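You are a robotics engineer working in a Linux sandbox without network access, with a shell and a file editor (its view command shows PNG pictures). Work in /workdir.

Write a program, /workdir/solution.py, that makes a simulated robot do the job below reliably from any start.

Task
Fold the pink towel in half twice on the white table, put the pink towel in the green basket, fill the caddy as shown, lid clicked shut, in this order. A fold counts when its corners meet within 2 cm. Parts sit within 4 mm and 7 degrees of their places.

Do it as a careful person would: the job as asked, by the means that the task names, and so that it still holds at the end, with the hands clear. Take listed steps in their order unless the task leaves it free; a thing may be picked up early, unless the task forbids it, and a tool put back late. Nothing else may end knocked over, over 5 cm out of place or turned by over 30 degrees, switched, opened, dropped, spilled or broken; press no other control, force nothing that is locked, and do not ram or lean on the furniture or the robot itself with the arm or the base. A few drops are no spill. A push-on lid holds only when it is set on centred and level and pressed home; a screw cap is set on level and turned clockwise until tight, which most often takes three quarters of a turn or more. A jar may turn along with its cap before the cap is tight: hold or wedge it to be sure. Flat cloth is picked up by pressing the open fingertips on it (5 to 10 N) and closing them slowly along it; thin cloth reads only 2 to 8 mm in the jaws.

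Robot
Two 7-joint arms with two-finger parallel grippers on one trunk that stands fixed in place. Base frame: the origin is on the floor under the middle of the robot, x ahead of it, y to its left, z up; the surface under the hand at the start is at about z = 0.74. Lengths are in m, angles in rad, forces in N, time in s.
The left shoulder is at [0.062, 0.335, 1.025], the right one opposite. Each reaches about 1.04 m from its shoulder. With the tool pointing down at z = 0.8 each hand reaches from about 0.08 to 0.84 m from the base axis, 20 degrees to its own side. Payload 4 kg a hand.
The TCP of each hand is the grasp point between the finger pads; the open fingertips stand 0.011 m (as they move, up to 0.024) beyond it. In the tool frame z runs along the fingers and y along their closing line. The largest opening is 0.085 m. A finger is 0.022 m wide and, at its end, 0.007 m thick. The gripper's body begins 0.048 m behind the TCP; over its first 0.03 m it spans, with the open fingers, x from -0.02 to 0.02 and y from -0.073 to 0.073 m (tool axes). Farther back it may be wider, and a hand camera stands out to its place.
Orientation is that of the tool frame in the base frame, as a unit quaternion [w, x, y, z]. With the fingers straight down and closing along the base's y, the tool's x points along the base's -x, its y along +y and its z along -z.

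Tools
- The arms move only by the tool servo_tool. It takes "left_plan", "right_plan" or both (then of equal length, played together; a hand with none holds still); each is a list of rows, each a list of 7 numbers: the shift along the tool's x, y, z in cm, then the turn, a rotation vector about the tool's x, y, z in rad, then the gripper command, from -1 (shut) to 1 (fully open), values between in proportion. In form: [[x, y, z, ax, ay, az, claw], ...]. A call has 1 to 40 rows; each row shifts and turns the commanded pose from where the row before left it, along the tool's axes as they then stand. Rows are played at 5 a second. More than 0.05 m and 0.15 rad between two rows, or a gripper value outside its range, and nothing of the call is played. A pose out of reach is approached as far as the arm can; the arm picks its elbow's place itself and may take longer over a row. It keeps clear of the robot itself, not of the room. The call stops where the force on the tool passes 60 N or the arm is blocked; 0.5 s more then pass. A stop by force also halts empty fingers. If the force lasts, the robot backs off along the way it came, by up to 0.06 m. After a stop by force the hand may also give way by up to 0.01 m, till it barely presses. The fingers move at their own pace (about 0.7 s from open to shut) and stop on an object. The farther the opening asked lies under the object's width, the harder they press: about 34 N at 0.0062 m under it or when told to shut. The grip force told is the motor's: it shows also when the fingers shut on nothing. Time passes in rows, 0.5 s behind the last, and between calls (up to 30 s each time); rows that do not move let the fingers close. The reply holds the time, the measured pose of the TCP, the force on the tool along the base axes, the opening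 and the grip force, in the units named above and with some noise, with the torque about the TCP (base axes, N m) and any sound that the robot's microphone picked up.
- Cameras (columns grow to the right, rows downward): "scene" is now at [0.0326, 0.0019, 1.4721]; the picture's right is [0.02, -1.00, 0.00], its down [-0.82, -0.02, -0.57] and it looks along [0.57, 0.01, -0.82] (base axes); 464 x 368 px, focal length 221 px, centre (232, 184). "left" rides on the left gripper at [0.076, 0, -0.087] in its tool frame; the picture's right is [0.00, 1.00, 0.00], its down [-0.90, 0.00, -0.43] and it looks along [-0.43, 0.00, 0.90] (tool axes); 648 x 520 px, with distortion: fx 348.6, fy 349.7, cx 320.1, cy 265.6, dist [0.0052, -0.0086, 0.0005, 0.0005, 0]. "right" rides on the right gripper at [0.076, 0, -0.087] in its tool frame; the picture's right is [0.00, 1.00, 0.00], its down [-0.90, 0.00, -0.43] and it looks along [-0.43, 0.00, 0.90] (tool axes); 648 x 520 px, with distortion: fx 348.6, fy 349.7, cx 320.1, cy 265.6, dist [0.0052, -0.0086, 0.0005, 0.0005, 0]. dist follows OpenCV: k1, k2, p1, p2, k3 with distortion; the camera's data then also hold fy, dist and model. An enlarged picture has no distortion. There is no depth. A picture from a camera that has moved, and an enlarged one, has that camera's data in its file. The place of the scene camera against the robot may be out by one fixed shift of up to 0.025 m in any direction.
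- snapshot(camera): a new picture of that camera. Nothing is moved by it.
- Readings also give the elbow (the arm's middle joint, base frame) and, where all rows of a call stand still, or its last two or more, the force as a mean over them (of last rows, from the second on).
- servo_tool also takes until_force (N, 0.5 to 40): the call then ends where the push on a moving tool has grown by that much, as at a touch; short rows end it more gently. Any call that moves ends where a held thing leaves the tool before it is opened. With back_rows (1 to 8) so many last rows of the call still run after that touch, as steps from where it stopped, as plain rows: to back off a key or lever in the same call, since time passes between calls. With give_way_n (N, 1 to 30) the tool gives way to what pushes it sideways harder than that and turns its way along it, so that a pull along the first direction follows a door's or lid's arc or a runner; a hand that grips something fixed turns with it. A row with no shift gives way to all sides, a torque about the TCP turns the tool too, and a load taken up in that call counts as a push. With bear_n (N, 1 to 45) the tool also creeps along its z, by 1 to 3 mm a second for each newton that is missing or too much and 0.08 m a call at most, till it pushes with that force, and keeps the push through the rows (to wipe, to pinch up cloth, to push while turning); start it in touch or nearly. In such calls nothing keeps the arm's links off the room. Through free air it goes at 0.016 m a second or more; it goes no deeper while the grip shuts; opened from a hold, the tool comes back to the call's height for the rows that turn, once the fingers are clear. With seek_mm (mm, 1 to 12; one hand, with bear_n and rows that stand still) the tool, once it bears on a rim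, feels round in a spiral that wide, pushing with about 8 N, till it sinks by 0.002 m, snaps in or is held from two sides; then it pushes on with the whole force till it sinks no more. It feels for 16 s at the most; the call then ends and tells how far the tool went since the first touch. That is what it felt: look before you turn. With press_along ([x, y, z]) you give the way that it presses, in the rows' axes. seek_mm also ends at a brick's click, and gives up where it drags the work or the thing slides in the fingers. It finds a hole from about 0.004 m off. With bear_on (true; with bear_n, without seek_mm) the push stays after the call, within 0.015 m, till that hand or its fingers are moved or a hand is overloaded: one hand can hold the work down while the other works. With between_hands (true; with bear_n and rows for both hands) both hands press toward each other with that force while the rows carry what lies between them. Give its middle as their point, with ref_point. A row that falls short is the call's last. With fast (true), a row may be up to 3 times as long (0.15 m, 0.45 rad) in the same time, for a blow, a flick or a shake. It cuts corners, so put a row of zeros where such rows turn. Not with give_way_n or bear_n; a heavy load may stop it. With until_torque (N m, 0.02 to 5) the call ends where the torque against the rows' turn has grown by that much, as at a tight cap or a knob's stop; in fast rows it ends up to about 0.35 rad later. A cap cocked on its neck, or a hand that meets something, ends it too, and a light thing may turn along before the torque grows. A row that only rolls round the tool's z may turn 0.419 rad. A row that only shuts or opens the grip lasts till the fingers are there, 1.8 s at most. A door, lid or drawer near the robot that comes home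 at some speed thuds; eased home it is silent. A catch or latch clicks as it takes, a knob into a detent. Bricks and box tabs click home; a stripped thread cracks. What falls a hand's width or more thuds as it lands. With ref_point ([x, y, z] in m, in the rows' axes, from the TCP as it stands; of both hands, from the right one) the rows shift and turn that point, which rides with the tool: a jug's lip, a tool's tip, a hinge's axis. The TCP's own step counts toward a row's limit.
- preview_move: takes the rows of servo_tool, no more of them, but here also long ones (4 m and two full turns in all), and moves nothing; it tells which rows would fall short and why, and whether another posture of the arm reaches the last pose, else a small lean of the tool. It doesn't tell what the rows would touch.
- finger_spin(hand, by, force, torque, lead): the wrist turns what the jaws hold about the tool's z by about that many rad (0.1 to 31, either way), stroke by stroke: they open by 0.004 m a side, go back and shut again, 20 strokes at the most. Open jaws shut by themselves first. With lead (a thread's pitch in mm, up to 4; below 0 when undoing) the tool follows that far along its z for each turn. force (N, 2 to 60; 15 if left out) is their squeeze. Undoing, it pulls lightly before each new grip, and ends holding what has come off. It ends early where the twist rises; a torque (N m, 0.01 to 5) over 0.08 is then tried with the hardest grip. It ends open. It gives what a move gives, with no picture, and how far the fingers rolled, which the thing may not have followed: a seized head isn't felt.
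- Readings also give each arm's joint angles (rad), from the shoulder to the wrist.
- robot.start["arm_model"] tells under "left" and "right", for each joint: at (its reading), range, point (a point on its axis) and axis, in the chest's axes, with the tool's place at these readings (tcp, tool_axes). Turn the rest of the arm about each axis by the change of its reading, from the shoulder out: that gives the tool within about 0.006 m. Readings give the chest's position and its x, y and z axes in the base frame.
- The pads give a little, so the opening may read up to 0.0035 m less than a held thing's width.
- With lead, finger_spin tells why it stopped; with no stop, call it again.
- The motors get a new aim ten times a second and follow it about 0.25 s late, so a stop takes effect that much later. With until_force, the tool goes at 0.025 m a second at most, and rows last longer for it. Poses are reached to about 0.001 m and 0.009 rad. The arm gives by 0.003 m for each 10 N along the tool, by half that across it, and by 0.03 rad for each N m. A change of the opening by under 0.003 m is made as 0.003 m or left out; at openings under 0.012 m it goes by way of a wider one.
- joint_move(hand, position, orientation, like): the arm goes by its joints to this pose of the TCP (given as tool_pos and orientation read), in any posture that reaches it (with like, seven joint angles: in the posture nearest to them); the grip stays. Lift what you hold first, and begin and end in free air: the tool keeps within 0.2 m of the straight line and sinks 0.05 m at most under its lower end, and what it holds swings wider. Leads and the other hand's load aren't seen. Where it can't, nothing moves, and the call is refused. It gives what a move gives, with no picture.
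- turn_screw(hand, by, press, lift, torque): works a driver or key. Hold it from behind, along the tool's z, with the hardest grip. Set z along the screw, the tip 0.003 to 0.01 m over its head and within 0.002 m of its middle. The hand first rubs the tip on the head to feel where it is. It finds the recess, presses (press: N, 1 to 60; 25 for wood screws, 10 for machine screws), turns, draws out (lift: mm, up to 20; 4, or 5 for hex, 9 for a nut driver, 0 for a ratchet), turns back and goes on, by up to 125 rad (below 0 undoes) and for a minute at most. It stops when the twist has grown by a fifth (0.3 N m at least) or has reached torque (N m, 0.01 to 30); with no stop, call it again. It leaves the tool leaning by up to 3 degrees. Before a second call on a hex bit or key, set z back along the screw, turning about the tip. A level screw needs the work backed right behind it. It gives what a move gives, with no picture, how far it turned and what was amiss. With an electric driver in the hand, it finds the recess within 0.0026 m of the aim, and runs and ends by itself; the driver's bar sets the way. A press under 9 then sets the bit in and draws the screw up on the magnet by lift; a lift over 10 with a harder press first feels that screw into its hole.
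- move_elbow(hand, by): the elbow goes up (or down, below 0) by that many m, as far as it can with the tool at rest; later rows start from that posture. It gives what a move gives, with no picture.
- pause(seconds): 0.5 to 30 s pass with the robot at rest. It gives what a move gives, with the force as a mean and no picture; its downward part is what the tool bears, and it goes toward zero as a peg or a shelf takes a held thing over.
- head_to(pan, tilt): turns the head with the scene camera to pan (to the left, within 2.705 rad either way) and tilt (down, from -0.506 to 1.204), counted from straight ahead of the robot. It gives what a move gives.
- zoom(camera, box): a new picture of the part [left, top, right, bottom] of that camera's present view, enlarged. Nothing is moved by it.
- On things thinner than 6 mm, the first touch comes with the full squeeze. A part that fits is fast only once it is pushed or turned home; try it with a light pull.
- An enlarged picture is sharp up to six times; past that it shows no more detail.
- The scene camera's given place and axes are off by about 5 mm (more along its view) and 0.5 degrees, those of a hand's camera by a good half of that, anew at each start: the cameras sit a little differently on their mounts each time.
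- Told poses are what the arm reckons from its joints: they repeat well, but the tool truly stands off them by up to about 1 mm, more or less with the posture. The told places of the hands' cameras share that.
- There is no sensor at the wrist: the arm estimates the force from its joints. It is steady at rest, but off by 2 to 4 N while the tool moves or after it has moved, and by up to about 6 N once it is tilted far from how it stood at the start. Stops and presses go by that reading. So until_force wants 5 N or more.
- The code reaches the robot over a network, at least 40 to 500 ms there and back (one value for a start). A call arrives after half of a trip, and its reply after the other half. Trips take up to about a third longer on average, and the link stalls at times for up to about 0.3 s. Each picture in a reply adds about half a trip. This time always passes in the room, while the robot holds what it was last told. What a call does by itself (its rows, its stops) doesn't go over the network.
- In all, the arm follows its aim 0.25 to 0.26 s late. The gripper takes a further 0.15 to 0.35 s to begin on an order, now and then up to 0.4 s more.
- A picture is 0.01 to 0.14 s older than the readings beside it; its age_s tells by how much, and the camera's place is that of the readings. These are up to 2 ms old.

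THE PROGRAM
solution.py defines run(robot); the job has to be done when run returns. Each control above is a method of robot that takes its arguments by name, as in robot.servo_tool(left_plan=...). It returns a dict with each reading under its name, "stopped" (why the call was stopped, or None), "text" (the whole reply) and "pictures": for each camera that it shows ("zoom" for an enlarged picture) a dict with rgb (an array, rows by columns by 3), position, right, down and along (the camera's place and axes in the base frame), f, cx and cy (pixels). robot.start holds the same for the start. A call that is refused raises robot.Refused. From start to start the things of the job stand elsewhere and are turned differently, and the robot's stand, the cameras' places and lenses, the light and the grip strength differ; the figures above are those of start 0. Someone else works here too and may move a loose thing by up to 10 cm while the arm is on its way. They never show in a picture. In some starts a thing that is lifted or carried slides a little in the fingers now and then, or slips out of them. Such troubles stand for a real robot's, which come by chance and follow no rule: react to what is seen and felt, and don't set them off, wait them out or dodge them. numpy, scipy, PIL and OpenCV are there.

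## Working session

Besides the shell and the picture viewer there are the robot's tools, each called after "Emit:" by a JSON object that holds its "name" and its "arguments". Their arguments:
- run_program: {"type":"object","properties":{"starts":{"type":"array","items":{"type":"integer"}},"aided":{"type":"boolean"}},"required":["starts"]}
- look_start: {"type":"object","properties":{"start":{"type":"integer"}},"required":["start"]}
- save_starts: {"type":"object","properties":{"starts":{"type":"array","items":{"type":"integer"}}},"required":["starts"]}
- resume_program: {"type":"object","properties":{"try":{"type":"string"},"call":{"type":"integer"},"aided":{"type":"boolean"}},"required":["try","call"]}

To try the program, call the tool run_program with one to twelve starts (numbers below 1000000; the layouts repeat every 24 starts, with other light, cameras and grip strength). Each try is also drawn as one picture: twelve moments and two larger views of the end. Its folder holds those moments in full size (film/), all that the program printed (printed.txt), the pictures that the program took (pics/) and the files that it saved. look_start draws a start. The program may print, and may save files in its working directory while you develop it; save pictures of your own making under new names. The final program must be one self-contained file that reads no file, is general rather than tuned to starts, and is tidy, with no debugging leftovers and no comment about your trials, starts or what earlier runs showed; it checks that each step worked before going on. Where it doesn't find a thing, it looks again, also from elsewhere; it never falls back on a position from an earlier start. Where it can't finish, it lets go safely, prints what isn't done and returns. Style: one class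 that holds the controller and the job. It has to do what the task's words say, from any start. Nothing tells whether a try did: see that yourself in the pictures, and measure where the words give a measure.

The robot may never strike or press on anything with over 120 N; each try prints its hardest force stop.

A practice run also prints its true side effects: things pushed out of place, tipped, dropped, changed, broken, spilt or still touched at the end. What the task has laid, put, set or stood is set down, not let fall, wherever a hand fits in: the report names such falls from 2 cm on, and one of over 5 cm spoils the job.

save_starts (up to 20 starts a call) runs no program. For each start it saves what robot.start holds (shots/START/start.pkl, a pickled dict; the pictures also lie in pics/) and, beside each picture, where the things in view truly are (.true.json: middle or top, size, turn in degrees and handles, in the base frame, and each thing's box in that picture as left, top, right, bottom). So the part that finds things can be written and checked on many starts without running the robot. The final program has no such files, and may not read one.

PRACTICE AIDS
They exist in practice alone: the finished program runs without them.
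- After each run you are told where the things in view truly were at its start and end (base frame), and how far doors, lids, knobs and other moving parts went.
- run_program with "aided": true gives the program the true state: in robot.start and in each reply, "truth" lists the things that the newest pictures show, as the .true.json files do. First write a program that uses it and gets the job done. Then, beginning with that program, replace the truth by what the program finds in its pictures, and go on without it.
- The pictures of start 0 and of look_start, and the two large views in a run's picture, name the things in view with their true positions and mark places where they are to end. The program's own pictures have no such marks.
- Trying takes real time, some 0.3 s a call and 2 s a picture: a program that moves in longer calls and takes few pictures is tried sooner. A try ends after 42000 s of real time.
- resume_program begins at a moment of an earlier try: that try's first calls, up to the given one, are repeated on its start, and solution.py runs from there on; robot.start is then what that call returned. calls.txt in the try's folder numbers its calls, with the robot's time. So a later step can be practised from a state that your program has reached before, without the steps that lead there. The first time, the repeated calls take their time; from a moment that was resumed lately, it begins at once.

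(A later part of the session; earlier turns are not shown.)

```bash
cd /workdir; cat src/a_head.py src/b1_view.py src/b2_things.py src/b4_cloth.py
```

```text
"""Folds the pink towel twice, puts it into the green basket and fills the wash caddy."""
import itertools
import math
from types import SimpleNamespace

import cv2
import numpy as np
from scipy import ndimage, optimize
from scipy.spatial.transform import Rotation

HANDS = ("left", "right")
OTHER = {"left": "right", "right": "left"}
SIDE = {"left": 1.0, "right": -1.0}
UP = np.array([0.0, 0.0, 1.0])

# The robot.
FULL_OPENING = 0.085
WRIST_TO_TCP = 0.3095
UPPER_ARM = 0.4208
FOREARM = 0.3143
WRIST_SPAN = (0.25, 0.715)
WRIST_BEND = 1.98
WRIST_ROLL = 2.85
CAMERA_PLACE = np.array([0.076, 0.0, -0.087])
TRAVEL_Z = 0.99


def unit(v):
    v = np.asarray(v, float)
    return v / max(np.linalg.norm(v), 1e-12)


def wrap(angle, period=2 * math.pi):
    return (angle + period / 2) % period - period / 2


def heading(v):
    return math.atan2(v[1], v[0])


def way(angle):
    return np.array([math.cos(angle), math.sin(angle)])


def across(v):
    return np.array([-v[1], v[0]])


def at(xy, z):
    return np.array([xy[0], xy[1], z], float)


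def turn(vector):
    return Rotation.from_rotvec(vector).as_matrix()


def turn_vector(matrix):
    return Rotation.from_matrix(matrix).as_rotvec()


def tool_axes(yaw, lean=(0.0, 0.0)):
    """A downward tool whose camera stands out towards yaw; lean swings the fingers that way (rad)."""
    return turn([lean[1], -lean[0], 0]) @ turn([0, 0, yaw]) @ np.diag([1.0, -1.0, -1.0])


def yaw_and_lean(axes):
    lean = unit(axes[:2, 2]) * math.acos(np.clip(-axes[2, 2], -1, 1))
    return heading((turn([-lean[1], lean[0], 0]) @ axes)[:, 0]), lean


def claw(opening):
    return float(np.clip(2 * opening / FULL_OPENING - 1, -1, 1))


def camera_axes(picture):
    return np.array([picture["right"], picture["down"], picture["along"]], float)


def lens(picture):
    matrix = np.array([[picture["f"], 0, picture["cx"]], [0, picture.get("fy", picture["f"]), picture["cy"]], [0, 0, 1]])
    return matrix, np.array(picture.get("dist", [0.0] * 5), float)


def project(picture, points):
    """Pixels of points of the base frame; what lies behind the camera falls far outside the picture."""
    local = (np.asarray(points, float) - picture["position"]) @ camera_axes(picture).T
    matrix, (k1, k2, p1, p2, k3) = lens(picture)
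    x, y = (np.clip(local[..., i] / np.maximum(local[..., 2], 1e-4), -2, 2) for i in (0, 1))
    r2 = x * x + y * y
    radial = 1 + r2 * (k1 + r2 * (k2 + r2 * k3))
    x, y = (x * radial + 2 * p1 * x * y + p2 * (r2 + 2 * x * x), y * radial + p1 * (r2 + 2 * y * y) + 2 * p2 * x * y)
    pixels = np.stack([x * matrix[0, 0] + matrix[0, 2], y * matrix[1, 1] + matrix[1, 2]], -1)
    pixels[(local[..., 2] < 0.01) | (r2 > 3)] = -1e4
    return pixels


def rays(picture, pixels):
    flat = cv2.undistortPoints(np.asarray(pixels, float).reshape(-1, 1, 2), *lens(picture)).reshape(-1, 2)
    return np.column_stack([flat, np.ones(len(flat))]) @ camera_axes(picture)


def on_plane(picture, pixels, z):
    lines = rays(picture, pixels)
    return picture["position"] + lines * ((z - picture["position"][2]) / np.minimum(lines[:, 2], -1e-3))[:, None]


def sample(image, pixels, outside=0):
    """The image's values at pixels (rows by columns by 2)."""
    pixels = np.asarray(pixels, np.float32)
    return cv2.remap(image, pixels[..., 0], pixels[..., 1], cv2.INTER_LINEAR, borderValue=(outside,) * 3)


def loft(rings):
    """Points round a convex body, from rings of (height, half length, half width, corner radius)."""
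    angles = np.radians([quarter + step for quarter in (0, 90, 180, 270) for step in (0, 15, 30, 45, 60, 75, 90)])
    signs = np.repeat([[1, 1], [-1, 1], [-1, -1], [1, -1]], 7, axis=0)
    return np.vstack([np.column_stack([signs * [x - r, y - r] + r * np.column_stack([np.cos(angles), np.sin(angles)]),
                                       np.full(len(angles), z)]) for z, x, y, r in rings])


def rounded_box(x, y, height, r):
    edge = [(0, r), (0.3 * r, 0.3 * r), (r, 0)]
    return loft([(z, x - inset, y - inset, r - inset) for rise, inset in edge for z in (rise, height - rise)])


def skin(thing):
    """Points close together all round a thing."""
    return np.vstack([np.linspace(piece, np.roll(piece, -1, 0), 12).reshape(-1, 3) for piece in thing.pieces])


def caddy_edges():
    """The edges of the caddy's top: points, the way from the top over the edge, and whether a hole lies there."""
    found = []
    for middle, half, hole in (((0, 0), CADDY[:2] / 2, 0), (PARTS["dish"].place, (0.0435, 0.0292), 0),
                               (PARTS["comb"].place, (0.0152, 0.0042), 1)):
        for side in (np.array([1, 0]), np.array([0, 1]), np.array([-1, 0]), np.array([0, -1])):
            length = abs(across(side) @ half) - 0.002
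            for s in np.linspace(-length, length, int(length / (0.0015 if hole else 0.003)) + 1):
                found.append([*(middle + side * half + s * across(side)), CADDY[2], *(-side if hole else side), hole])
    for key, radius in (("mug", 0.0266), ("tube", 0.0162), ("brush", 0.0081)):
        for angle in np.linspace(0, 2 * math.pi, 14 + int(700 * radius), endpoint=False):
            found.append([*(PARTS[key].place + radius * way(angle)), CADDY[2], *-way(angle), 1])
    found = np.array(found)
    return found[:, :3], np.column_stack([found[:, 3:5], np.zeros(len(found))]), found[:, 5] > 0


# Colours: the range of hue (degrees) and of saturation.
COLOURS = {"blue": (205, 226, 0.50, 2), "light blue": (172, 217, 0.17, 0.52), "yellow": (38, 66, 0.24, 2),
           "red": (-8, 10, 0.38, 2), "green": (95, 175, 0.22, 2), "brown": (7, 30, 0.22, 0.66),
           "orange": (14, 46, 0.36, 2), "pink": (-42, -7, 0.2, 0.7)}

# The parts in the leaflet's order, each in its own frame with the origin under its foot. pieces: convex bodies;
# core: points inside its coloured portion; cover: the share of its outline that has its colour; turns: the turns that
# leave it the same (0: all); place: where it goes in the caddy's frame; rim and seat: the heights over the table at
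# which its foot goes in and comes to rest; grip: the height of the fingertips over its foot, and its width there;
# facing: the camera's heading against it; nestle: the side of its hole against which it is stood, if it can't stand.
PARTS = {
    "dish": SimpleNamespace(
        name="soap dish", colour="blue", cover=1.0, turns=2, place=np.array([-0.0717, 0.0]),
        rim=0.036, seat=0.030, grip=0.0085, width=0.056, facing=0.0, nestle=0,
        pieces=[np.vstack([rounded_box(0.0422, 0.0277, 0.0135, 0.003), loft([(0.0195, 0.0394, 0.0249, 0.001)])])],
        core=[(x, y, 0.012) for x in (-0.036, -0.012, 0.012, 0.036) for y in (-0.022, 0, 0.022)]),
    "soap": SimpleNamespace(
        name="soap", colour="yellow", cover=1.0, turns=2, place=np.array([-0.0717, 0.0]),
        rim=0.0495, seat=0.034, grip=0.0165, width=0.04, facing=0.0, nestle=0,
        pieces=[rounded_box(0.034, 0.02, 0.027, 0.006)],
        core=[(x, y, 0.018) for x in (-0.029, 0, 0.029) for y in (-0.016, 0, 0.016)]),
    "lid": SimpleNamespace(
        name="lid", colour="light blue", cover=1.0, turns=2, place=np.array([-0.0717, 0.0]),
        rim=0.0495, seat=0.044, grip=0.005, width=0.056, facing=0.0, nestle=0,
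        pieces=[rounded_box(0.0425, 0.028, 0.023, 0.0035)],
        core=[(x, y, 0.018) for x in (-0.037, -0.012, 0.012, 0.037) for y in (-0.023, 0, 0.023)]),
    "mug": SimpleNamespace(
        name="mug", colour="red", cover=1.0, turns=0, place=np.array([0.0092, 0.0]),
        rim=0.036, seat=0.006, grip=0.055, width=0.056, facing=0.0, nestle=0,
        pieces=[loft([(z, r, r, r) for z, r in ((0, 0.022), (0.003, 0.0245), (0.088, 0.0285))])],
        core=[(*(0.021 * way(k * math.pi / 3)), z) for k in range(6) for z in (0.012, 0.078)]),
    "tube": SimpleNamespace(
        name="toothpaste", colour="green", cover=0.3, turns=2, place=np.array([0.0642, 0.0]),
        rim=0.036, seat=0.006, grip=0.092, width=0.011, facing=0.0, nestle=0,
        pieces=[loft([(0, 0.0135, 0.0118, 0.011), (0.002, 0.015, 0.0132, 0.0125), (0.022, 0.015, 0.0132, 0.0125),
                      (0.043, 0.016, 0.0122, 0.0122), (0.061, 0.0175, 0.0104, 0.0104), (0.124, 0.0225, 0.001, 0.001)])],
        core=[(*(0.011 * way(k * math.pi / 2)), z) for k in range(4) for z in (0.008, 0.052)]
        + [(x, 0, 0.121) for x in (-0.018, -0.006, 0.006, 0.018)]),
    "comb": SimpleNamespace(
        name="comb", colour="brown", cover=0.8, turns=1, place=np.array([0.103, 0.020]),
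        rim=0.036, seat=0.006, grip=0.117, width=0.006, facing=math.pi, nestle=1,
        pieces=[rounded_box(0.014, 0.003, 0.15, 0.002)],
        core=[(x, 0, z) for x in (-0.01, 0, 0.01) for z in (0.045, 0.08, 0.11, 0.143)]),
    "brush": SimpleNamespace(
        name="toothbrush", colour="orange", cover=0.9, turns=1, place=np.array([0.1033, -0.018]),
        rim=0.036, seat=0.006, grip=0.146, width=0.011, facing=math.pi / 2, nestle=-1,
        pieces=[loft([(z, r, r, r) for z, r in ((0, 0.004), (0.004, 0.0065), (0.092, 0.0065), (0.126, 0.0028))]),
                loft([(z, 0.0028, 0.0028, 0.0028) for z in (0.126, 0.151)]),
                rounded_box(0.0054, 0.0028, 0.027, 0.002) + [0, 0, 0.151]],
        core=[(0, 0, z) for z in (0.05, 0.065, 0.08, 0.095, 0.11, 0.13, 0.145)]),
}
THINGS = {**PARTS, "caddy": SimpleNamespace(name="caddy", turns=2, grip=0.008, width=0.078, facing=0.0,
                                            pieces=[rounded_box(0.124, 0.039, 0.036, 0.001)])}
TABLE_Z = 0.74
TRAY_Z = 0.744
TRAY = np.array([0.24, 0.30])
DISH_ON_TRAY = np.array([-0.054, -0.095])
RIM_Z = 0.78
CLOTH_Z = 0.744
TOWEL = np.array([0.34, 0.255])
CADDY = np.array([0.248, 0.078, 0.036])
CADDY_EDGES = caddy_edges()

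# Ways to take a corner of the towel: how far from its tip, with what opening, how deep and how leant the fingers
# come down, and the height at which its outline lies.
GRABS = {
    "first": SimpleNamespace(bite=0.02, width=0.045, depth=0.7405, level=CLOTH_Z, leans={"left": 0.0}),
    "top": SimpleNamespace(bite=0.0, width=0.05, depth=0.745, level=CLOTH_Z, leans={"left": 0.0}),
    "single": SimpleNamespace(bite=0.016, width=0.058, depth=0.738, level=CLOTH_Z, leans={"left": 0.15, "right": 0.15}),
    "double": SimpleNamespace(bite=0.019, width=0.068, depth=0.738, level=0.747, leans={"left": 0.0, "right": 0.3}),
    "stack": SimpleNamespace(bite=0.024, width=0.08, depth=0.738, level=0.752, leans={"left": 0.3}),
}
LANE_WIDTH = 0.34
HELD_GAP = 0.0013
FOLD_INSET = 0.01
SPRING_LENGTH = 0.058


def patches(picture, colour, middle, half, z, cell=0.001):
    """The outlines of a colour's patches on a level, largest first, each with whether its points are true edges."""
    grid = lattice(middle, half, cell)
    mask = cv2.GaussianBlur(laid_out(picture, tint(picture, colour), grid, z), (0, 0), 0.001 / cell) > 0.5
    seen = cv2.erode(np.uint8(laid_out(picture, picture["open"], grid, z) > 0.99), np.ones((5, 5)), borderValue=0)
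    disc = cv2.getStructuringElement(cv2.MORPH_ELLIPSE, (int(0.004 / cell) | 1,) * 2)
    mask = cv2.morphologyEx(cv2.morphologyEx(np.uint8(mask), cv2.MORPH_CLOSE, disc), cv2.MORPH_OPEN, disc)
    rings = sorted(cv2.findContours(mask, cv2.RETR_EXTERNAL, cv2.CHAIN_APPROX_NONE)[0], key=cv2.contourArea, reverse=True)
    return [(grid[ring[:, 0, 1], ring[:, 0, 0]], seen[ring[:, 0, 1], ring[:, 0, 0]] > 0)
            for ring in rings if cv2.contourArea(ring) * cell ** 2 > 0.001]


def area(outline):
    return cv2.contourArea(np.float32(outline))


def bounding_box(outline):
    """The middle of the smallest rectangle round an outline, its size along about x and about y, and its yaw."""
    corners = cv2.boxPoints(cv2.minAreaRect(np.float32(outline * 1000))) / 1000
    yaw = wrap(heading(corners[1] - corners[0]), math.pi / 2)
    return corners.mean(0).astype(float), np.ptp(corners @ turn([0, 0, yaw])[:2, :2], axis=0), yaw


def corners_of(outline, seen, arm=0.036):
    """An outline's outer corners: the tip, the way inward, the angle, and how far its sides are from straight."""
    run = np.concatenate([[0], np.cumsum(np.linalg.norm(np.diff(outline[::3], axis=0), axis=1))])
    along = np.arange(0, run[-1], 0.002)
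    points = np.column_stack([np.interp(along, run, values) for values in outline[::3].T])
    seen = np.interp(along, run, seen[::3]) > 0.99
    count = int(arm / 0.002)
    before, after = np.roll(points, count, 0) - points, np.roll(points, -count, 0) - points
    sense = np.sign(cv2.contourArea(np.float32(points), True))
    angles = np.arctan2(sense * (after[:, 0] * before[:, 1] - after[:, 1] * before[:, 0]),
                        np.sum(before * after, 1)) % (2 * math.pi)
    found = []
    for i in np.flatnonzero((angles <= ndimage.minimum_filter1d(angles, count | 1, mode="wrap")) & (angles < 2.4)):
        if not seen[(i + np.arange(-count * 2 // 3, count * 2 // 3)) % len(points)].all():
            continue
        sides = [points[(i + k * np.arange(3, count + 1)) % len(points)] for k in (-1, 1)]
        middles = [side.mean(0) for side in sides]
        ways = [np.linalg.svd(side - middle)[2][0] for side, middle in zip(sides, middles)]
        ways = [line * np.sign(line @ (middle - points[i])) for line, middle in zip(ways, middles)]
        tip = middles[0] + ways[0] * np.linalg.lstsq(np.column_stack([ways[0], -ways[1]]), middles[1] - middles[0],
                                                     rcond=None)[0][0]
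        blunt = np.linalg.norm(tip - points[i])
        found.append(SimpleNamespace(
            tip=points[i] + unit(tip - points[i]) * min(blunt, 0.004), inward=unit(ways[0] + ways[1]),
            angle=math.acos(np.clip(ways[0] @ ways[1], -1, 1)),
            flaw=max(np.std((side - middle) @ across(line)) for side, middle, line in zip(sides, middles, ways))
            + 0.2 * max(blunt - 0.004, 0)))
    return found


def towel_in(picture, middle, half, z=CLOTH_Z):
    """The towel's outline near a place and its corners."""
    found = patches(picture, "pink", middle, half, z)
    found = [patch for patch in found if area(patch[0]) > 0.2 * area(found[0][0])]
    return (found[0][0] if found else None), [corner for patch in found for corner in corners_of(*patch)]




def crease(picture, start, end):
    """How plainly a line shows on the cloth between two places, as the edge of an upper layer does."""
    side = across(unit(end - start))
    strip = np.linspace(start, end, 30)[:, None] + np.arange(-0.02, 0.02, 0.001)[:, None] * side
    light = laid_out(picture, np.log(picture["smooth"].mean(2) + 20), strip, CLOTH_Z + 0.005)
    cloth = ndimage.minimum_filter1d(laid_out(picture, tint(picture, "pink"), strip, CLOTH_Z + 0.005), 7) > 0.5
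    return np.median(np.max(cloth * ndimage.gaussian_filter(light, (1, 1.2), order=(0, 2)), 1))
```

```bash
cd /workdir; cat src/c_motion.py src/d_look.py src/g_whole.py src/z_run.py
```

```text
def columns(points):
    """Points, thinned out, with those that lie under them."""
    points = np.unique(np.round(points / 0.002), axis=0) * 0.002
    points = points[np.append(np.diff(points[:, :2], axis=0).any(1), True)]
    return np.vstack([points - drop * UP for drop in np.arange(0, points[:, 2].max() - TABLE_Z, 0.015)])


def room(place, axes, opening, points):
    """How far the gripper in a pose, with its camera and wrist, is from points."""
    x, y, z = ((points - place) @ axes).T
    inner, tip = opening / 2, fingertip(opening)
    tiers = [(-0.0115, 0.0115, inner + 0.0145, tip), (-0.014, 0.014, inner + 0.03, tip - 0.04),
             (-0.02, 0.02, inner + 0.04, -0.048), (-0.04, 0.1, 0.04, -0.07), (-0.07, 0.09, 0.05, -0.12)]
    return min(np.maximum.reduce([back - x, x - front, np.abs(y) - side, z - end]).min()
               for back, front, side, end in tiers)


class Job:
    """The controller of both arms and the job that they do. A step that didn't work raises RuntimeError."""

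    def __init__(self, robot):
        self.robot = robot
        self.state = dict(robot.start)
        self.opening = {hand: FULL_OPENING for hand in HANDS}
        self.shoulder = {hand: np.array([0.06, 0.33 * SIDE[hand], self.state["chest position"][2]]) for hand in HANDS}
        self.mount = {hand: np.zeros(6) for hand in HANDS}
        self.scene = self.view = prepared(robot.start["pictures"]["scene"])
        self.scene_shift = np.zeros(2)
        self.basket = self.tray = self.caddy = self.lane = self.caddy_spot = None
        self.loose, self.filled, self.heard = {}, [], ""
        self.facing = {hand: 0.0 for hand in HANDS}
        self.bite = {hand: 0.0 for hand in HANDS}

    # ------------------------------------------------------------------ motion

    def call(self, name, **arguments):
        reply = getattr(self.robot, name)(**arguments)
        self.state.update(reply)
        self.heard += str(reply.get("heard", ""))
        return reply

    def pose(self, hand):
        w, x, y, z = self.state[hand + "_orientation"]
        return np.array(self.state[hand + "_tool_pos"]), Rotation.from_quat([x, y, z, w]).as_matrix()

    def gap(self, hand):
        return self.state[hand + "_opening"]

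    def tips(self, hand):
        return placed(self.pose(hand), [0, 0, fingertip(self.gap(hand))])

    def posture(self, hand, place, axes):
        """The joint angles that come nearest to a pose with the elbow up, and how far it is out of reach."""
        wrist = place - WRIST_TO_TCP * axes[:, 2] - self.shoulder[hand]
        span, outward = np.linalg.norm(wrist), unit(wrist[:2])
        bend = math.acos(np.clip((span ** 2 - UPPER_ARM ** 2 - FOREARM ** 2) / (2 * UPPER_ARM * FOREARM), -1, 1))
        lift = math.acos(wrist[2] / span) - math.atan2(FOREARM * math.sin(bend), UPPER_ARM + FOREARM * math.cos(bend))
        forearm = at(outward * math.sin(lift + bend), math.cos(lift + bend))
        yaw, lean = yaw_and_lean(axes)
        angles = [-SIDE[hand] * heading(wrist), lift, 0.0, bend, 0.0, math.pi - lift - bend - lean @ outward,
                  -SIDE[hand] * wrap(yaw - heading(wrist))]
        return angles, max(span - WRIST_SPAN[1], WRIST_SPAN[0] - span,
                           0.2 * (math.acos(forearm @ axes[:, 2]) - WRIST_BEND))

    def roll(self, hand, place, axes):
        """How far the last joint is from the middle of its range in a pose."""
        return -SIDE[hand] * self.posture(hand, place, axes)[0][6]

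    def reaching(self, hand, tips, yaw, lean=(0.0, 0.0), opening=0.0, along=None):
        """A waypoint with the fingertips at a place, leant no more than the arm needs to get there."""
        along = unit((tips - self.shoulder[hand])[:2]) if along is None else along
        options = []
        for extra in sorted(np.arange(-0.8, 0.81, 0.025), key=abs):
            axes = tool_axes(yaw, lean + extra * along)
            place = tips - fingertip(opening) * axes[:, 2]
            options.append((self.posture(hand, place, axes)[1], (place, axes, opening)))
            if options[-1][0] <= 0:
                break
        return min(options, key=lambda option: option[0])[1]

    def leg(self, hand, start, goal, roll):
        """Poses between two poses, as a function of 0..1, turning the way that the wrist allows."""
        (yaw0, lean0), (yaw1, lean1) = yaw_and_lean(start[1]), yaw_and_lean(goal[1])
        swing = wrap(yaw1 - yaw0)
        end_roll = roll + swing + wrap(self.roll(hand, *goal) - self.roll(hand, *start) - swing)
        if abs(end_roll) > math.pi and abs(swing) > 0.5:
            swing -= math.copysign(2 * math.pi, end_roll)
            end_roll = wrap(end_roll)

        def between(s):
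            return (start[0] + s * (goal[0] - start[0]), tool_axes(yaw0 + s * swing, lean0 + s * (lean1 - lean0)))

        return between, math.hypot(swing, np.linalg.norm(lean1 - lean0)), end_roll

    def follow(self, paths, step=0.04, rest=0, **options):
        """Leads the hands through their waypoints (place, axes, opening; None keeps a value); tells of a stop."""
        plans = {hand: [] for hand in paths}
        now = {hand: (*self.pose(hand), self.opening[hand]) for hand in paths}
        roll = {hand: -SIDE[hand] * self.state[hand + "_joint angles"][6] for hand in paths}
        for waypoints in zip(*paths.values()):
            legs, count = {}, 1
            for hand, waypoint in zip(paths, waypoints):
                goal = [old if new is None else new for old, new in zip(now[hand], waypoint)]
                between, angle, roll[hand] = self.leg(hand, now[hand][:2], goal[:2], roll[hand])
                count = max(count, math.ceil(np.linalg.norm(goal[0] - now[hand][0]) / step), math.ceil(angle / 0.14))
                legs[hand] = between, now[hand][2], goal[2]
                now[hand] = goal
            for hand, (between, first, last) in legs.items():
                for i in range(count):
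                    (place, axes), (next_place, next_axes) = between(i / count), between((i + 1) / count)
                    plans[hand].append([*(100 * axes.T @ (next_place - place)), *turn_vector(axes.T @ next_axes),
                                        claw(first + (last - first) * (i + 1) / count)])
        for plan in plans.values():
            plan += [[0.0] * 6 + plan[-1][6:]] * rest
        for first in range(0, len(next(iter(plans.values()))), 40):
            part = {hand: np.array(plan[first:first + 40]).tolist() for hand, plan in plans.items()}
            reply = self.call("servo_tool", **{hand + "_plan": plan for hand, plan in part.items()}, **options)
            for hand, plan in part.items():
                self.opening[hand] = (plan[-1][6] + 1) / 2 * FULL_OPENING
            short = any(np.linalg.norm(self.pose(hand)[0] - now[hand][0]) > 0.008 for hand in paths)
            if reply["stopped"] or "out of reach" in reply["text"]:
                break
        if "left" in paths:
            self.tuck_elbow("left")
        return reply["stopped"] or ("a hand fell short" if short else None)

    def tuck_elbow(self, hand):
        """Brings an elbow that has wandered outward back up."""
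        wrist = placed(self.pose(hand), [0, 0, -WRIST_TO_TCP]) - self.shoulder[hand]
        elbow = np.array(self.state[hand + "_elbow"]) - self.shoulder[hand]
        if SIDE[hand] * elbow[:2] @ across(unit(wrist[:2])) > 0.04 and SIDE[hand] * elbow[1] > 0.01:
            self.call("move_elbow", hand=hand, by=0.05)

    def move(self, hand, place=None, axes=None, opening=None, **options):
        return self.follow({hand: [(place, axes, opening)]}, **options)

    def shift(self, hand, by, **options):
        return self.move(hand, self.pose(hand)[0] + by, **options)

    def rise(self, *hands):
        """Takes the hands straight up to the height at which they travel."""
        if any(self.tips(hand)[2] < TRAVEL_Z - 0.02 for hand in hands):
            self.follow({hand: [self.reaching(hand, at(self.tips(hand), max(self.tips(hand)[2], TRAVEL_Z)),
                                              *yaw_and_lean(self.pose(hand)[1]), self.opening[hand])]
                         for hand in hands}, step=0.048)

    def swing(self, hand, place, axes, opening=None):
        """Takes an empty hand up and by its joints over a pose, which also puts its elbow up."""
        self.rise(hand)
        tips = place + fingertip(self.opening[hand]) * axes[:, 2]
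        place, axes, _ = self.reaching(hand, at(tips, max(tips[2], TRAVEL_Z)), *yaw_and_lean(axes), self.opening[hand])
        x, y, z, w = Rotation.from_matrix(axes).as_quat()
        try:
            self.call("joint_move", hand=hand, position=place.tolist(), orientation=[float(v) for v in (w, x, y, z)],
                      like=[float(v) for v in self.posture(hand, place, axes)[0]])
        except self.robot.Refused:
            self.move(hand, place, axes)
        if opening is not None and abs(opening - self.opening[hand]) > 0.001:
            self.move(hand, opening=opening)

    def park(self, *hands):
        """Takes empty hands out of the scene camera's view of the table's middle."""
        self.rise(*hands)
        for hand in hands:
            aside = -0.33 if hand == "right" else 0.3 if self.basket is None else np.clip(self.basket[0][1], 0.25, 0.5)
            if np.linalg.norm(self.pose(hand)[0] - [0.38, aside, 1.08]) > 0.02:
                self.swing(hand, np.array([0.38, aside, 1.08]), tool_axes(0))

    # ------------------------------------------------------------------ looking

    def picture(self, hand):
        """A new picture of a hand's camera, in which the fingers count as hiding."""
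        picture = prepared(remounted(self.call("snapshot", camera=hand)["pictures"][hand], self.mount[hand]))
        return hidden(picture, [placed(self.pose(hand), body) for body in fingers(self.gap(hand))], 5)

    def look(self, hand, target, distance, yaw, pitch=0.25):
        """A picture of a place from above, which shows it just over the fingers."""
        axes = tool_axes(yaw, pitch * way(yaw))
        tips = target - axes @ (CAMERA_PLACE + distance * np.array([-0.3, 0, 0.954]) - [0, 0, fingertip(FULL_OPENING)])
        place, axes, opening = self.reaching(hand, tips, yaw, pitch * way(yaw), FULL_OPENING)
        self.swing(hand, place, axes, opening)
        if np.linalg.norm(place - self.pose(hand)[0]) > 0.01:
            self.move(hand, place, axes)
        return self.picture(hand)

    def turn_head(self, target):
        sight = at(target, TABLE_Z) - self.scene["position"]
        self.call("head_to", pan=heading(sight), tilt=min(math.atan2(-sight[2], np.linalg.norm(sight[:2])), 1.2))
        self.scene = prepared(self.call("snapshot", camera="scene")["pictures"]["scene"])

    def overview(self, middle, half):
        """An enlarged picture of the scene camera round a place on the table."""
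        target = at(middle - self.scene_shift, TABLE_Z)
        size = np.array(self.scene["open"].shape[::-1])
        reach = size * min(self.scene["f"] * half / np.linalg.norm(target - self.scene["position"]) / size[1], 0.5)
        centre = np.clip(project(self.scene, [target])[0], reach, size - reach)
        zoom = self.call("zoom", camera="scene", box=[*map(float, centre - reach), *map(float, centre + reach)])
        picture = prepared(zoom["pictures"]["zoom"])
        return {**picture, "position": picture["position"] + at(self.scene_shift, 0)}

    def sight(self, colour, middle, half, least):
        """About where the largest patch of a colour lies; the head turns further till it sees one."""
        for aside in (0.0, 0.3, -0.3):
            self.turn_head(middle + [0, aside])
            found = patches(self.scene, colour, middle, half, TABLE_Z + 0.02, 0.003)
            if found and area(found[0][0]) > least:
                return bounding_box(found[0][0])[0]
        raise RuntimeError(f"nothing {colour} is to be seen on the table")

    def find_basket(self, near):
        """Notes the middle, size and yaw of the basket's rim."""
        for yaw in (0.0, -0.7, 0.7, 0.0):
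            found = patches(self.look("left", at(near, RIM_Z), 0.4, yaw), "green", near, 0.3, RIM_Z, 0.002)
            if found:
                near, size, _ = self.basket = bounding_box(found[0][0])
                if size.min() > 0.19 and found[0][1].mean() > 0.8:
                    return
        raise RuntimeError("the green basket is not to be found")

    def find_parts(self, keys, near, half):
        """Notes where parts stand near a place, looking from more sides while one is missing."""
        pictures, missing = [], list(keys)
        for yaws in ((0.0, 1.2), (-1.2,), (0.6,)):
            pictures += [self.look("right", at(near, TRAY_Z + 0.03), 0.4, yaw) for yaw in yaws]
            for key in list(missing):
                pose, belief = find_part(PARTS[key], pictures, near, half)
                if belief > 0.25:
                    self.loose[key] = pose
                    missing.remove(key)
            if not missing:
                break
        return missing

    def survey(self):
        """Finds the basket, the tray and the parts, and the lane between them in which the towel is folded."""
        self.park(*HANDS)
        near = self.sight("green", np.array([0.5, 0.25]), (0.3, 0.6), 0.01)
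        dish = self.sight("blue", near - [0.04, 0.6], (0.15, 0.4), 0.002)
        self.find_basket(near)
        if "dish" in self.find_parts(PARTS, dish + [0.095, -0.02], (0.17, 0.24)):
            raise RuntimeError("the soap dish is not to be found")
        yaw = wrap(heading(self.loose["dish"][1][:, 0]) + math.pi / 2, math.pi) - math.pi / 2
        self.tray = standing(placed(standing(self.loose["dish"][0], 0, yaw), at(-DISH_ON_TRAY, 0)), TABLE_Z, yaw)
        self.mark_lane()
        self.caddy_spot = np.array([max(self.lane.front + 0.07, 0.41), self.tray[0][1] - 0.34])
        self.turn_head(self.lane.middle)

    def mark_lane(self):
        middle, size, yaw = self.basket
        rim = placed(standing(middle, 0, yaw), block((-size[0] / 2, size[0] / 2), [-size[1] / 2], [0]))
        edge = placed(self.tray, block([-TRAY[0] / 2], (-TRAY[1] / 2, TRAY[1] / 6), [0]))
        left, right = rim[:, 1].min(), edge[:, 1].max()
        front = max(middle[0] - size[0] / 2, 0.29)
        self.lane = SimpleNamespace(left=left, right=right, front=front,
                                    middle=np.array([front + 0.15, max(left - 0.17, (left + right) / 2)]))

    # ------------------------------------------------------------------ the whole job

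    def hands_free(self):
        """Lowers whatever a hand still holds till it rests, lets go and takes the hands up."""
        for hand in HANDS:
            if self.holds(hand):
                self.shift(hand, (CLOTH_Z + 0.02 - self.tips(hand)[2]) * UP, step=0.005, until_force=8)
            if self.opening[hand] == 0:
                self.move(hand, opening=min(self.gap(hand) + 0.03, FULL_OPENING), rest=1)
        self.rise(*HANDS)

    def work(self):
        todo = ["fold the towel", "put the towel in the basket"] + [f"set in the {part.name}" for part in PARTS.values()]
        try:
            self.survey()
            slid = self.clear_lane()
            self.put_in_basket(self.fold_towel())
            del todo[:2]
            if slid > 0.03:
                self.slide_basket(-slid)
            self.park("left")
            self.measure_caddy()
            self.find_parts(PARTS, self.tray[0][:2], (0.2, 0.26))
            for key in PARTS:
                self.fill(key)
                del todo[0]
        except (RuntimeError, self.robot.Refused) as failure:
            print(f"Stopped, because {failure}. Not done: {', '.join(todo)}.")
        self.hands_free()


def run(robot):
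    Job(robot).work()
```

```bash
cd /workdir; cat src/f_parts.py
```

```text
    # ------------------------------------------------------------------ taking and moving things

    def ground(self, key, xy):
        """The height at which a thing's foot stands at a place."""
        if key in PARTS and self.caddy is not None and math.dist(seated(PARTS[key], self.caddy)[0][:2], xy[:2]) < 0.02:
            return TABLE_Z + PARTS[key].seat
        on_tray = key in PARTS and np.all(np.abs(placed(inverse(self.tray), at(xy, 0))[:2]) < TRAY / 2)
        return TRAY_Z if on_tray else TABLE_Z

    def surroundings(self, key):
        """Points on every thing but one, by thing."""
        poses = {**self.loose, **{other: seated(PARTS[other], self.caddy) for other in self.filled}}
        return {other: placed(pose, skin(THINGS[other])) for other, pose in poses.items() if other != key}

    def seen(self, key, pictures, half):
        """A thing's pose near where it was last seen, or None if the pictures don't bear one out."""
        near = self.loose[key][0]
        if key == "caddy":
            pose, share, count = find_caddy(pictures, near, half)
            return pose if share > 0.45 and count > 70 else None
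        part = PARTS[key]
        pose, belief = find_part(part, pictures, near, half, self.ground(key, near))
        if belief < 0.25:
            return None
        yaw, sway = heading(pose[1][:, 0]), 0.015 * abs(part.nestle)
        if part.nestle:
            yaw = heading((self.tray if self.ground(key, pose[0]) == TRAY_Z else self.loose[key])[1][:, 0])
        return part_fit(part, pictures, standing(pose[0], self.ground(key, pose[0]), yaw),
                        (0.003, 0.003, 0, sway, sway, 0.1 * (part.turns == 2)), reaches=(6, 4, 3, 3))[0]

    def best_grip(self, key):
        """How the fingers have most room round a thing: their turn against it, their waypoint, the nearest neighbour."""
        thing, pose = THINGS[key], self.loose[key]
        others = {other: columns(points) for other, points in self.surroundings(key).items()
                  if np.linalg.norm((points - pose[0])[:, :2], axis=1).min() < 0.14}
        options = []
        for angle, offset, slack, pitch in itertools.product(
                thing.facing + np.linspace(0, 2 * math.pi, thing.turns or 16, endpoint=False),
                (0, 0.012, -0.012) if thing.turns == 2 else (0,), (0.024, 0.012),
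                (0, 0.2, -0.2, 0.4, -0.4) if thing.turns == 2 else (0,)):
            yaw, tips = heading(pose[1][:, 0]) + angle, placed(pose, [offset, 0, thing.grip])
            lifted = self.reaching("right", tips + 0.06 * UP, yaw, pitch * way(yaw), thing.width, way(yaw))[:2]
            tilt, roll = np.linalg.norm(lifted[1][:2, 2]), abs(self.roll("right", *lifted))
            grip = (tips + 0.011 * tilt * UP - fingertip(thing.width) * lifted[1][:, 2], lifted[1],
                    min(thing.width + slack, FULL_OPENING))
            space, neighbour = min([(0.01, "")] + [(room(*grip, points), other) for other, points in others.items()])
            cost = (0.3 * abs(offset) - 0.2 * slack - space + 0.025 * tilt + 0.0003 * roll
                    + max(self.posture("right", *lifted)[1], 0) + 0.2 * max(roll - WRIST_ROLL, 0))
            options.append(SimpleNamespace(cost=cost, angle=angle, grip=grip, space=space, neighbour=neighbour))
        return min(options, key=lambda option: option.cost)

    def locate(self, key):
        """Looks at a thing from the side on which the fingers will close, and from further sides if need be."""
        pose = self.loose[key]
        outward = heading(pose[0] - self.shoulder["right"])
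        yaw = outward + wrap(heading(self.best_grip(key).grip[1][:, 1]) - outward, math.pi)
        for distance, angle, half in ((0.3, yaw, 0.13), (0.4, outward, 0.22), (0.4, outward + 1.2, 0.3)):
            picture = self.look("right", pose[0] + 0.5 * THINGS[key].grip * UP, distance, angle, 0.0)
            found = self.seen(key, [picture], half)
            if found is not None:
                self.loose[key] = found
                return [picture]
        raise RuntimeError(f"the {THINGS[key].name} does not stand where it can be seen")

    def close_in(self, key, aside):
        """Brings the open fingers down round a thing; gives its turn against them, or None if it isn't between them."""
        pictures = self.locate(key)
        plan = self.best_grip(key)
        if plan.space < 0.002 and plan.neighbour in ("mug", "tube") and plan.neighbour in self.loose:
            self.set_aside(plan.neighbour)
            return None
        place, axes, opening = plan.grip
        over = max(skin(THINGS[key])[:, 2].max() - THINGS[key].grip + 0.035, 0.07) * UP
        self.swing("right", place + over, axes, opening)
        self.follow({"right": [self.within_reach(place + over, axes)]}, step=0.03)
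        found = self.seen(key, pictures + [self.picture("right")], 0.015)
        if found is None or math.dist(found[0][:2], self.loose[key][0][:2]) > 0.015:
            return None
        if THINGS[key].turns == 0:
            found = (found[0], self.loose[key][1])
        self.loose[key] = found
        plan = self.best_grip(key)
        place, axes, opening = plan.grip
        place = place + aside * axes[:, 1]
        self.follow({"right": [self.within_reach(place + over, axes, opening), (place + over - 0.025 * UP, axes, None)]})
        self.move("right", place, step=0.005, until_force=8)
        if self.pose("right")[0][2] - place[2] < 0.007 and self.still_there(key, self.picture("right")):
            return plan.angle
        self.shift("right", over, step=0.02)
        return None

    def still_there(self, key, picture):
        if key == "caddy":
            pose, share, _ = caddy_fit([picture], self.loose[key])
            return share > 0.3 and math.dist(pose[0], self.loose[key][0]) < 0.008
        return likeness(PARTS[key], [picture], self.loose[key]) > 0.2

    def pick(self, key):
        """Takes a thing in the right hand and lifts it; gives its pose in the tool frame."""
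        thing = THINGS[key]
        for aside in (0.0, 0.0, 0.004, -0.004, 0.0, 0.0):
            angle = self.close_in(key, aside)
            if angle is None:
                continue
            self.move("right", opening=0.0, rest=1)
            place, axes = composed(inverse(self.pose("right")), self.loose[key])
            if abs(self.gap("right") - thing.width) < 0.006:
                self.shift("right", 0.06 * UP, step=0.015)
            if self.gap("right") > 0.4 * thing.width and self.pose("right")[0][2] - self.loose[key][0][2] > thing.grip + 0.04:
                pitch = math.atan2(-axes[0, 2], -axes[2, 2])
                square = turn([0, pitch, 0]) @ tool_axes(0) @ turn([0, 0, -(thing.facing if key in PARTS else angle)])
                return (place + thing.grip * axes[:, 2]) * [1, 0, 1] - thing.grip * square[:, 2], square
            self.release(key)
        raise RuntimeError(f"the {thing.name} could not be gripped")

    def within_reach(self, place, axes, opening=None):
        """A waypoint of the right hand, leant a little if the arm doesn't reach it as it is."""
        opening = self.opening["right"] if opening is None else opening
        return self.reaching("right", place + fingertip(opening) * axes[:, 2], *yaw_and_lean(axes), opening)

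    def bring(self, key, held, pose, **options):
        """Takes the held thing to a pose, or till it touches, and checks that it is still in the hand."""
        for _ in range(3):
            stop = self.follow({"right": [self.within_reach(*composed(pose, inverse(held)))]}, **options)
            if self.gap("right") < 0.4 * THINGS[key].width:
                self.loose[key] = standing(composed(self.pose("right"), held)[0], TABLE_Z, heading(pose[1][:, 0]))
                raise RuntimeError(f"the {THINGS[key].name} slipped")
            if "left the tool" not in (stop or ""):
                break

    def convey(self, key, held, goal):
        """Carries the held thing over all that stands on the way, to above a goal."""
        start = composed(self.pose("right"), held)
        points = np.vstack([start[0], goal[0], *self.surroundings(key).values()])
        line = np.linspace(start[0], goal[0], 20)
        near = np.linalg.norm(points[:, None, :2] - line[:, :2], axis=2).min(1) < 0.1 + 0.08 * (key == "caddy")
        height = points[near, 2].max() + 0.025
        inward = 0.08 * (key == "caddy") * unit((self.shoulder["right"] - start[0]) * [1, 0, 0])
        self.bring(key, held, (at(start[0] + inward, height), start[1]), step=0.03)
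        self.bring(key, held, (at(goal[0], height), goal[1]))

    def release(self, key):
        self.move("right", opening=min(THINGS[key].width + 0.016, FULL_OPENING), rest=1)
        self.shift("right", 0.07 * UP, step=0.02)

    def set_down(self, key, held, xy):
        goal = standing(xy, TABLE_Z, -math.pi / 2)
        self.convey(key, held, goal)
        self.bring(key, held, (goal[0] + 0.025 * UP, goal[1]))
        self.bring(key, held, (goal[0] - 0.005 * UP, goal[1]), step=0.003, until_force=7 + 3 * (key == "caddy"))
        self.release(key)
        self.loose[key] = goal

    def with_retries(self, key, step):
        """Picks a thing up and does a step with it, till that has worked."""
        for _ in range(5):
            held = self.pick(key)
            try:
                return step(held)
            except RuntimeError as setback:
                print("Trying again:", setback)
                self.hands_free()
        raise RuntimeError(f"the {THINGS[key].name} is not in its place")

    def set_aside(self, key):
        """Stands a part on the free table behind the caddy's place."""
        spots = [self.caddy_spot + [0.15, aside] for aside in (0.08, -0.02)]
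        others = np.vstack(list(self.surroundings(key).values()) or [[0, 0, 0]])[:, :2]
        spot = max(spots, key=lambda xy: min(np.linalg.norm(others - xy, axis=1).min(), 0.09))
        self.with_retries(key, lambda held: self.set_down(key, held, spot))

    def clear_lane(self):
        """Makes room for the towel: parts that stand in the lane go aside, and the basket back by a little."""
        for key in ("mug", "tube"):
            if key in self.loose and self.loose[key][0][1] > self.lane.middle[1] - 0.27:
                self.set_aside(key)
        self.park("right")
        lack = min(LANE_WIDTH - (self.lane.left - self.lane.right), 0.07)
        return self.slide_basket(lack) if lack > 0.005 else 0.0

    def slide_basket(self, by):
        """Pushes the basket to the left or the right, with both fingers against its inner wall; gives how far it went."""
        middle, size, yaw = self.basket
        side = across(way(yaw)) * np.sign(by)
        wall = middle + side * (size[1] / 2 - 0.018)
        start, end = (self.reaching("left", at(place, RIM_Z - 0.012), yaw - math.pi / 2, opening=FULL_OPENING)
                      for place in (wall - 0.012 * side, wall + [0, by]))
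        self.swing("left", *start)
        self.move("left", start[0] + 0.04 * UP, start[1])
        if self.move("left", *start, step=0.005, until_force=8) is None:
            self.move("left", *end, step=0.005, until_force=15)
        self.shift("left", at(-0.006 * side, 0.06), step=0.02)
        self.find_basket(middle + [0, by])
        self.mark_lane()
        return self.basket[0][1] - middle[1]

    def move_caddy(self):
        """Takes the caddy from behind the towel to the free end of the table, where it is filled."""
        self.loose["caddy"] = standing(self.in_lane(0.22, -0.03), TABLE_Z, 0.0)
        self.with_retries("caddy", lambda held: self.set_down("caddy", held, self.caddy_spot))
        self.park("right")

    # ------------------------------------------------------------------ filling the caddy

    def measure_caddy(self):
        """Finds the caddy exactly, and how the right camera sits on its mount, from three sides."""
        self.locate("caddy")
        pose = self.loose["caddy"]
        pictures = [self.look("right", pose[0] + CADDY[2] * UP, 0.25, yaw, 0.3) for yaw in (math.pi / 2, 0, -math.pi / 2)]
        pose, mount, share, _ = fitted(pictures, caddy_matches, (at(pose[0], TABLE_Z), pose[1]),
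                                       (0.005, 0.005, 0, 0, 0, 0.05), mount_doubt=(0.003,) * 3 + (0.005,) * 3)
        if share < 0.5:
            raise RuntimeError("the caddy's edges are not clear")
        self.caddy = self.loose["caddy"] = pose
        self.mount["right"] += mount

    def watch_caddy(self, picture):
        """Notes where the caddy is now; it looks all over the picture if the caddy has moved."""
        pose, share, count = caddy_fit([picture], self.caddy, self.filled)
        if share < 0.5:
            pose, share, count = max((pose, share, count), find_caddy([picture], self.caddy[0], 0.12, self.filled),
                                     key=lambda candidate: candidate[1] * candidate[2])
        if share < 0.35 or count < 20:
            return False
        self.caddy = self.loose["caddy"] = (at(pose[0], TABLE_Z), pose[1])
        return True

    def in_hand(self, key, held):
        """The held part's pose in the tool frame as a new picture shows it, which also shows the caddy."""
        part, picture, tool = PARTS[key], self.picture("right"), self.pose("right")
        for play in (0.0, 0.005):
            pose, _, share, _ = part_fit(part, [picture], composed(tool, held),
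                                         (play, 0.0005, 0.004, 0.003, 0.012 * (part.grip > 0.05), 0.01),
                                         pivot=tool, reaches=(14, 8, 5, 3, 3))
            if share > 0.5:
                break
        self.watch_caddy(hidden(picture, [placed(pose, piece) for piece in part.pieces], 6))
        return composed(inverse(tool), pose) if share > 0.3 else held

    def over_place(self, key, height, ahead=0.0, aside=0.0):
        """The pose of a part over its place in the caddy; ahead counts towards the camera."""
        part = PARTS[key]
        return composed(self.caddy, (at(part.place + ahead * way(part.facing) + [0, aside], height),
                                     turn([-0.012 * part.nestle, 0, 0])))

    def insert(self, key, held):
        """Sets the held part into its place; where it meets the rim, it is lifted and tried a little further on."""
        part = PARTS[key]
        self.convey(key, held, self.over_place(key, 0.07))
        for height in (0.05, 0.016):
            held = self.in_hand(key, held)
            self.bring(key, held, self.over_place(key, max(composed(self.pose("right"), held)[0][2] - TABLE_Z - 0.02, 0)))
            self.bring(key, held, self.over_place(key, part.rim + height), step=0.005 + 0.02 * (height > 0.02))
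        for ahead in (0.0, 0.0, 0.002, -0.002, 0.004, -0.004, 0.006, -0.006):
            held = self.in_hand(key, held)
            self.bring(key, held, self.over_place(key, part.rim + 0.01, ahead), step=0.004)
            if part.nestle:
                self.bring(key, held, self.over_place(key, part.seat + 0.012, ahead), step=0.002, until_force=7)
            if not part.nestle or composed(self.pose("right"), held)[0][2] < TABLE_Z + part.seat + 0.016:
                if part.nestle:
                    self.bring(key, held, self.over_place(key, part.seat + 0.011, ahead, 0.0018 * part.nestle))
                self.bring(key, held, self.over_place(key, part.seat - 0.008, ahead, 0.0018 * part.nestle),
                           step=0.002, until_force=7)
                held = self.in_hand(key, held)
                if composed(self.pose("right"), held)[0][2] < TABLE_Z + (part.rim + part.seat) / 2:
                    return self.release(key)
            self.bring(key, held, self.over_place(key, part.rim + 0.016, ahead), step=0.005)
        raise RuntimeError(f"the {part.name} does not go in")

    def press_lid(self):
        """Presses the lid home with the fingertips, till it clicks."""
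        self.move("right", opening=0.02)
        place, axes, _ = self.reaching("right", self.over_place("lid", PARTS["lid"].seat + 0.029)[0],
                                       heading(self.caddy[1][:, 0]), opening=0.02)
        self.move("right", place, axes, step=0.02)
        self.move("right", place - 0.025 * UP, step=0.001, until_force=40)
        if "snap" not in self.heard:
            self.move("right", place - 0.022 * UP, step=0.001)
        self.move("right", place + 0.06 * UP, step=0.02)
        self.move("right", place + 0.06 * UP)
        if "snap" not in self.heard:
            raise RuntimeError("the lid did not click")

    def check_seat(self, key):
        """Measures how a part that was let go sits in the caddy."""
        part, picture = PARTS[key], self.picture("right")
        self.watch_caddy(hidden(picture, [placed(seated(part, self.caddy), piece) for piece in part.pieces], 6))
        goal = seated(part, self.caddy)
        self.loose[key] = goal
        if likeness(part, [picture], goal) < 0.1:
            raise RuntimeError(f"the {part.name} does not sit in its place")

    def fill(self, key):
        def step(held):
            self.heard = ""
            self.insert(key, held)
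            self.check_seat(key)
            if key == "lid":
                self.press_lid()

        if key not in self.loose and self.find_parts([key], self.tray[0][:2], 0.3):
            raise RuntimeError(f"the {PARTS[key].name} is not to be found")
        self.with_retries(key, step)
        del self.loose[key]
        self.filled.append(key)
```

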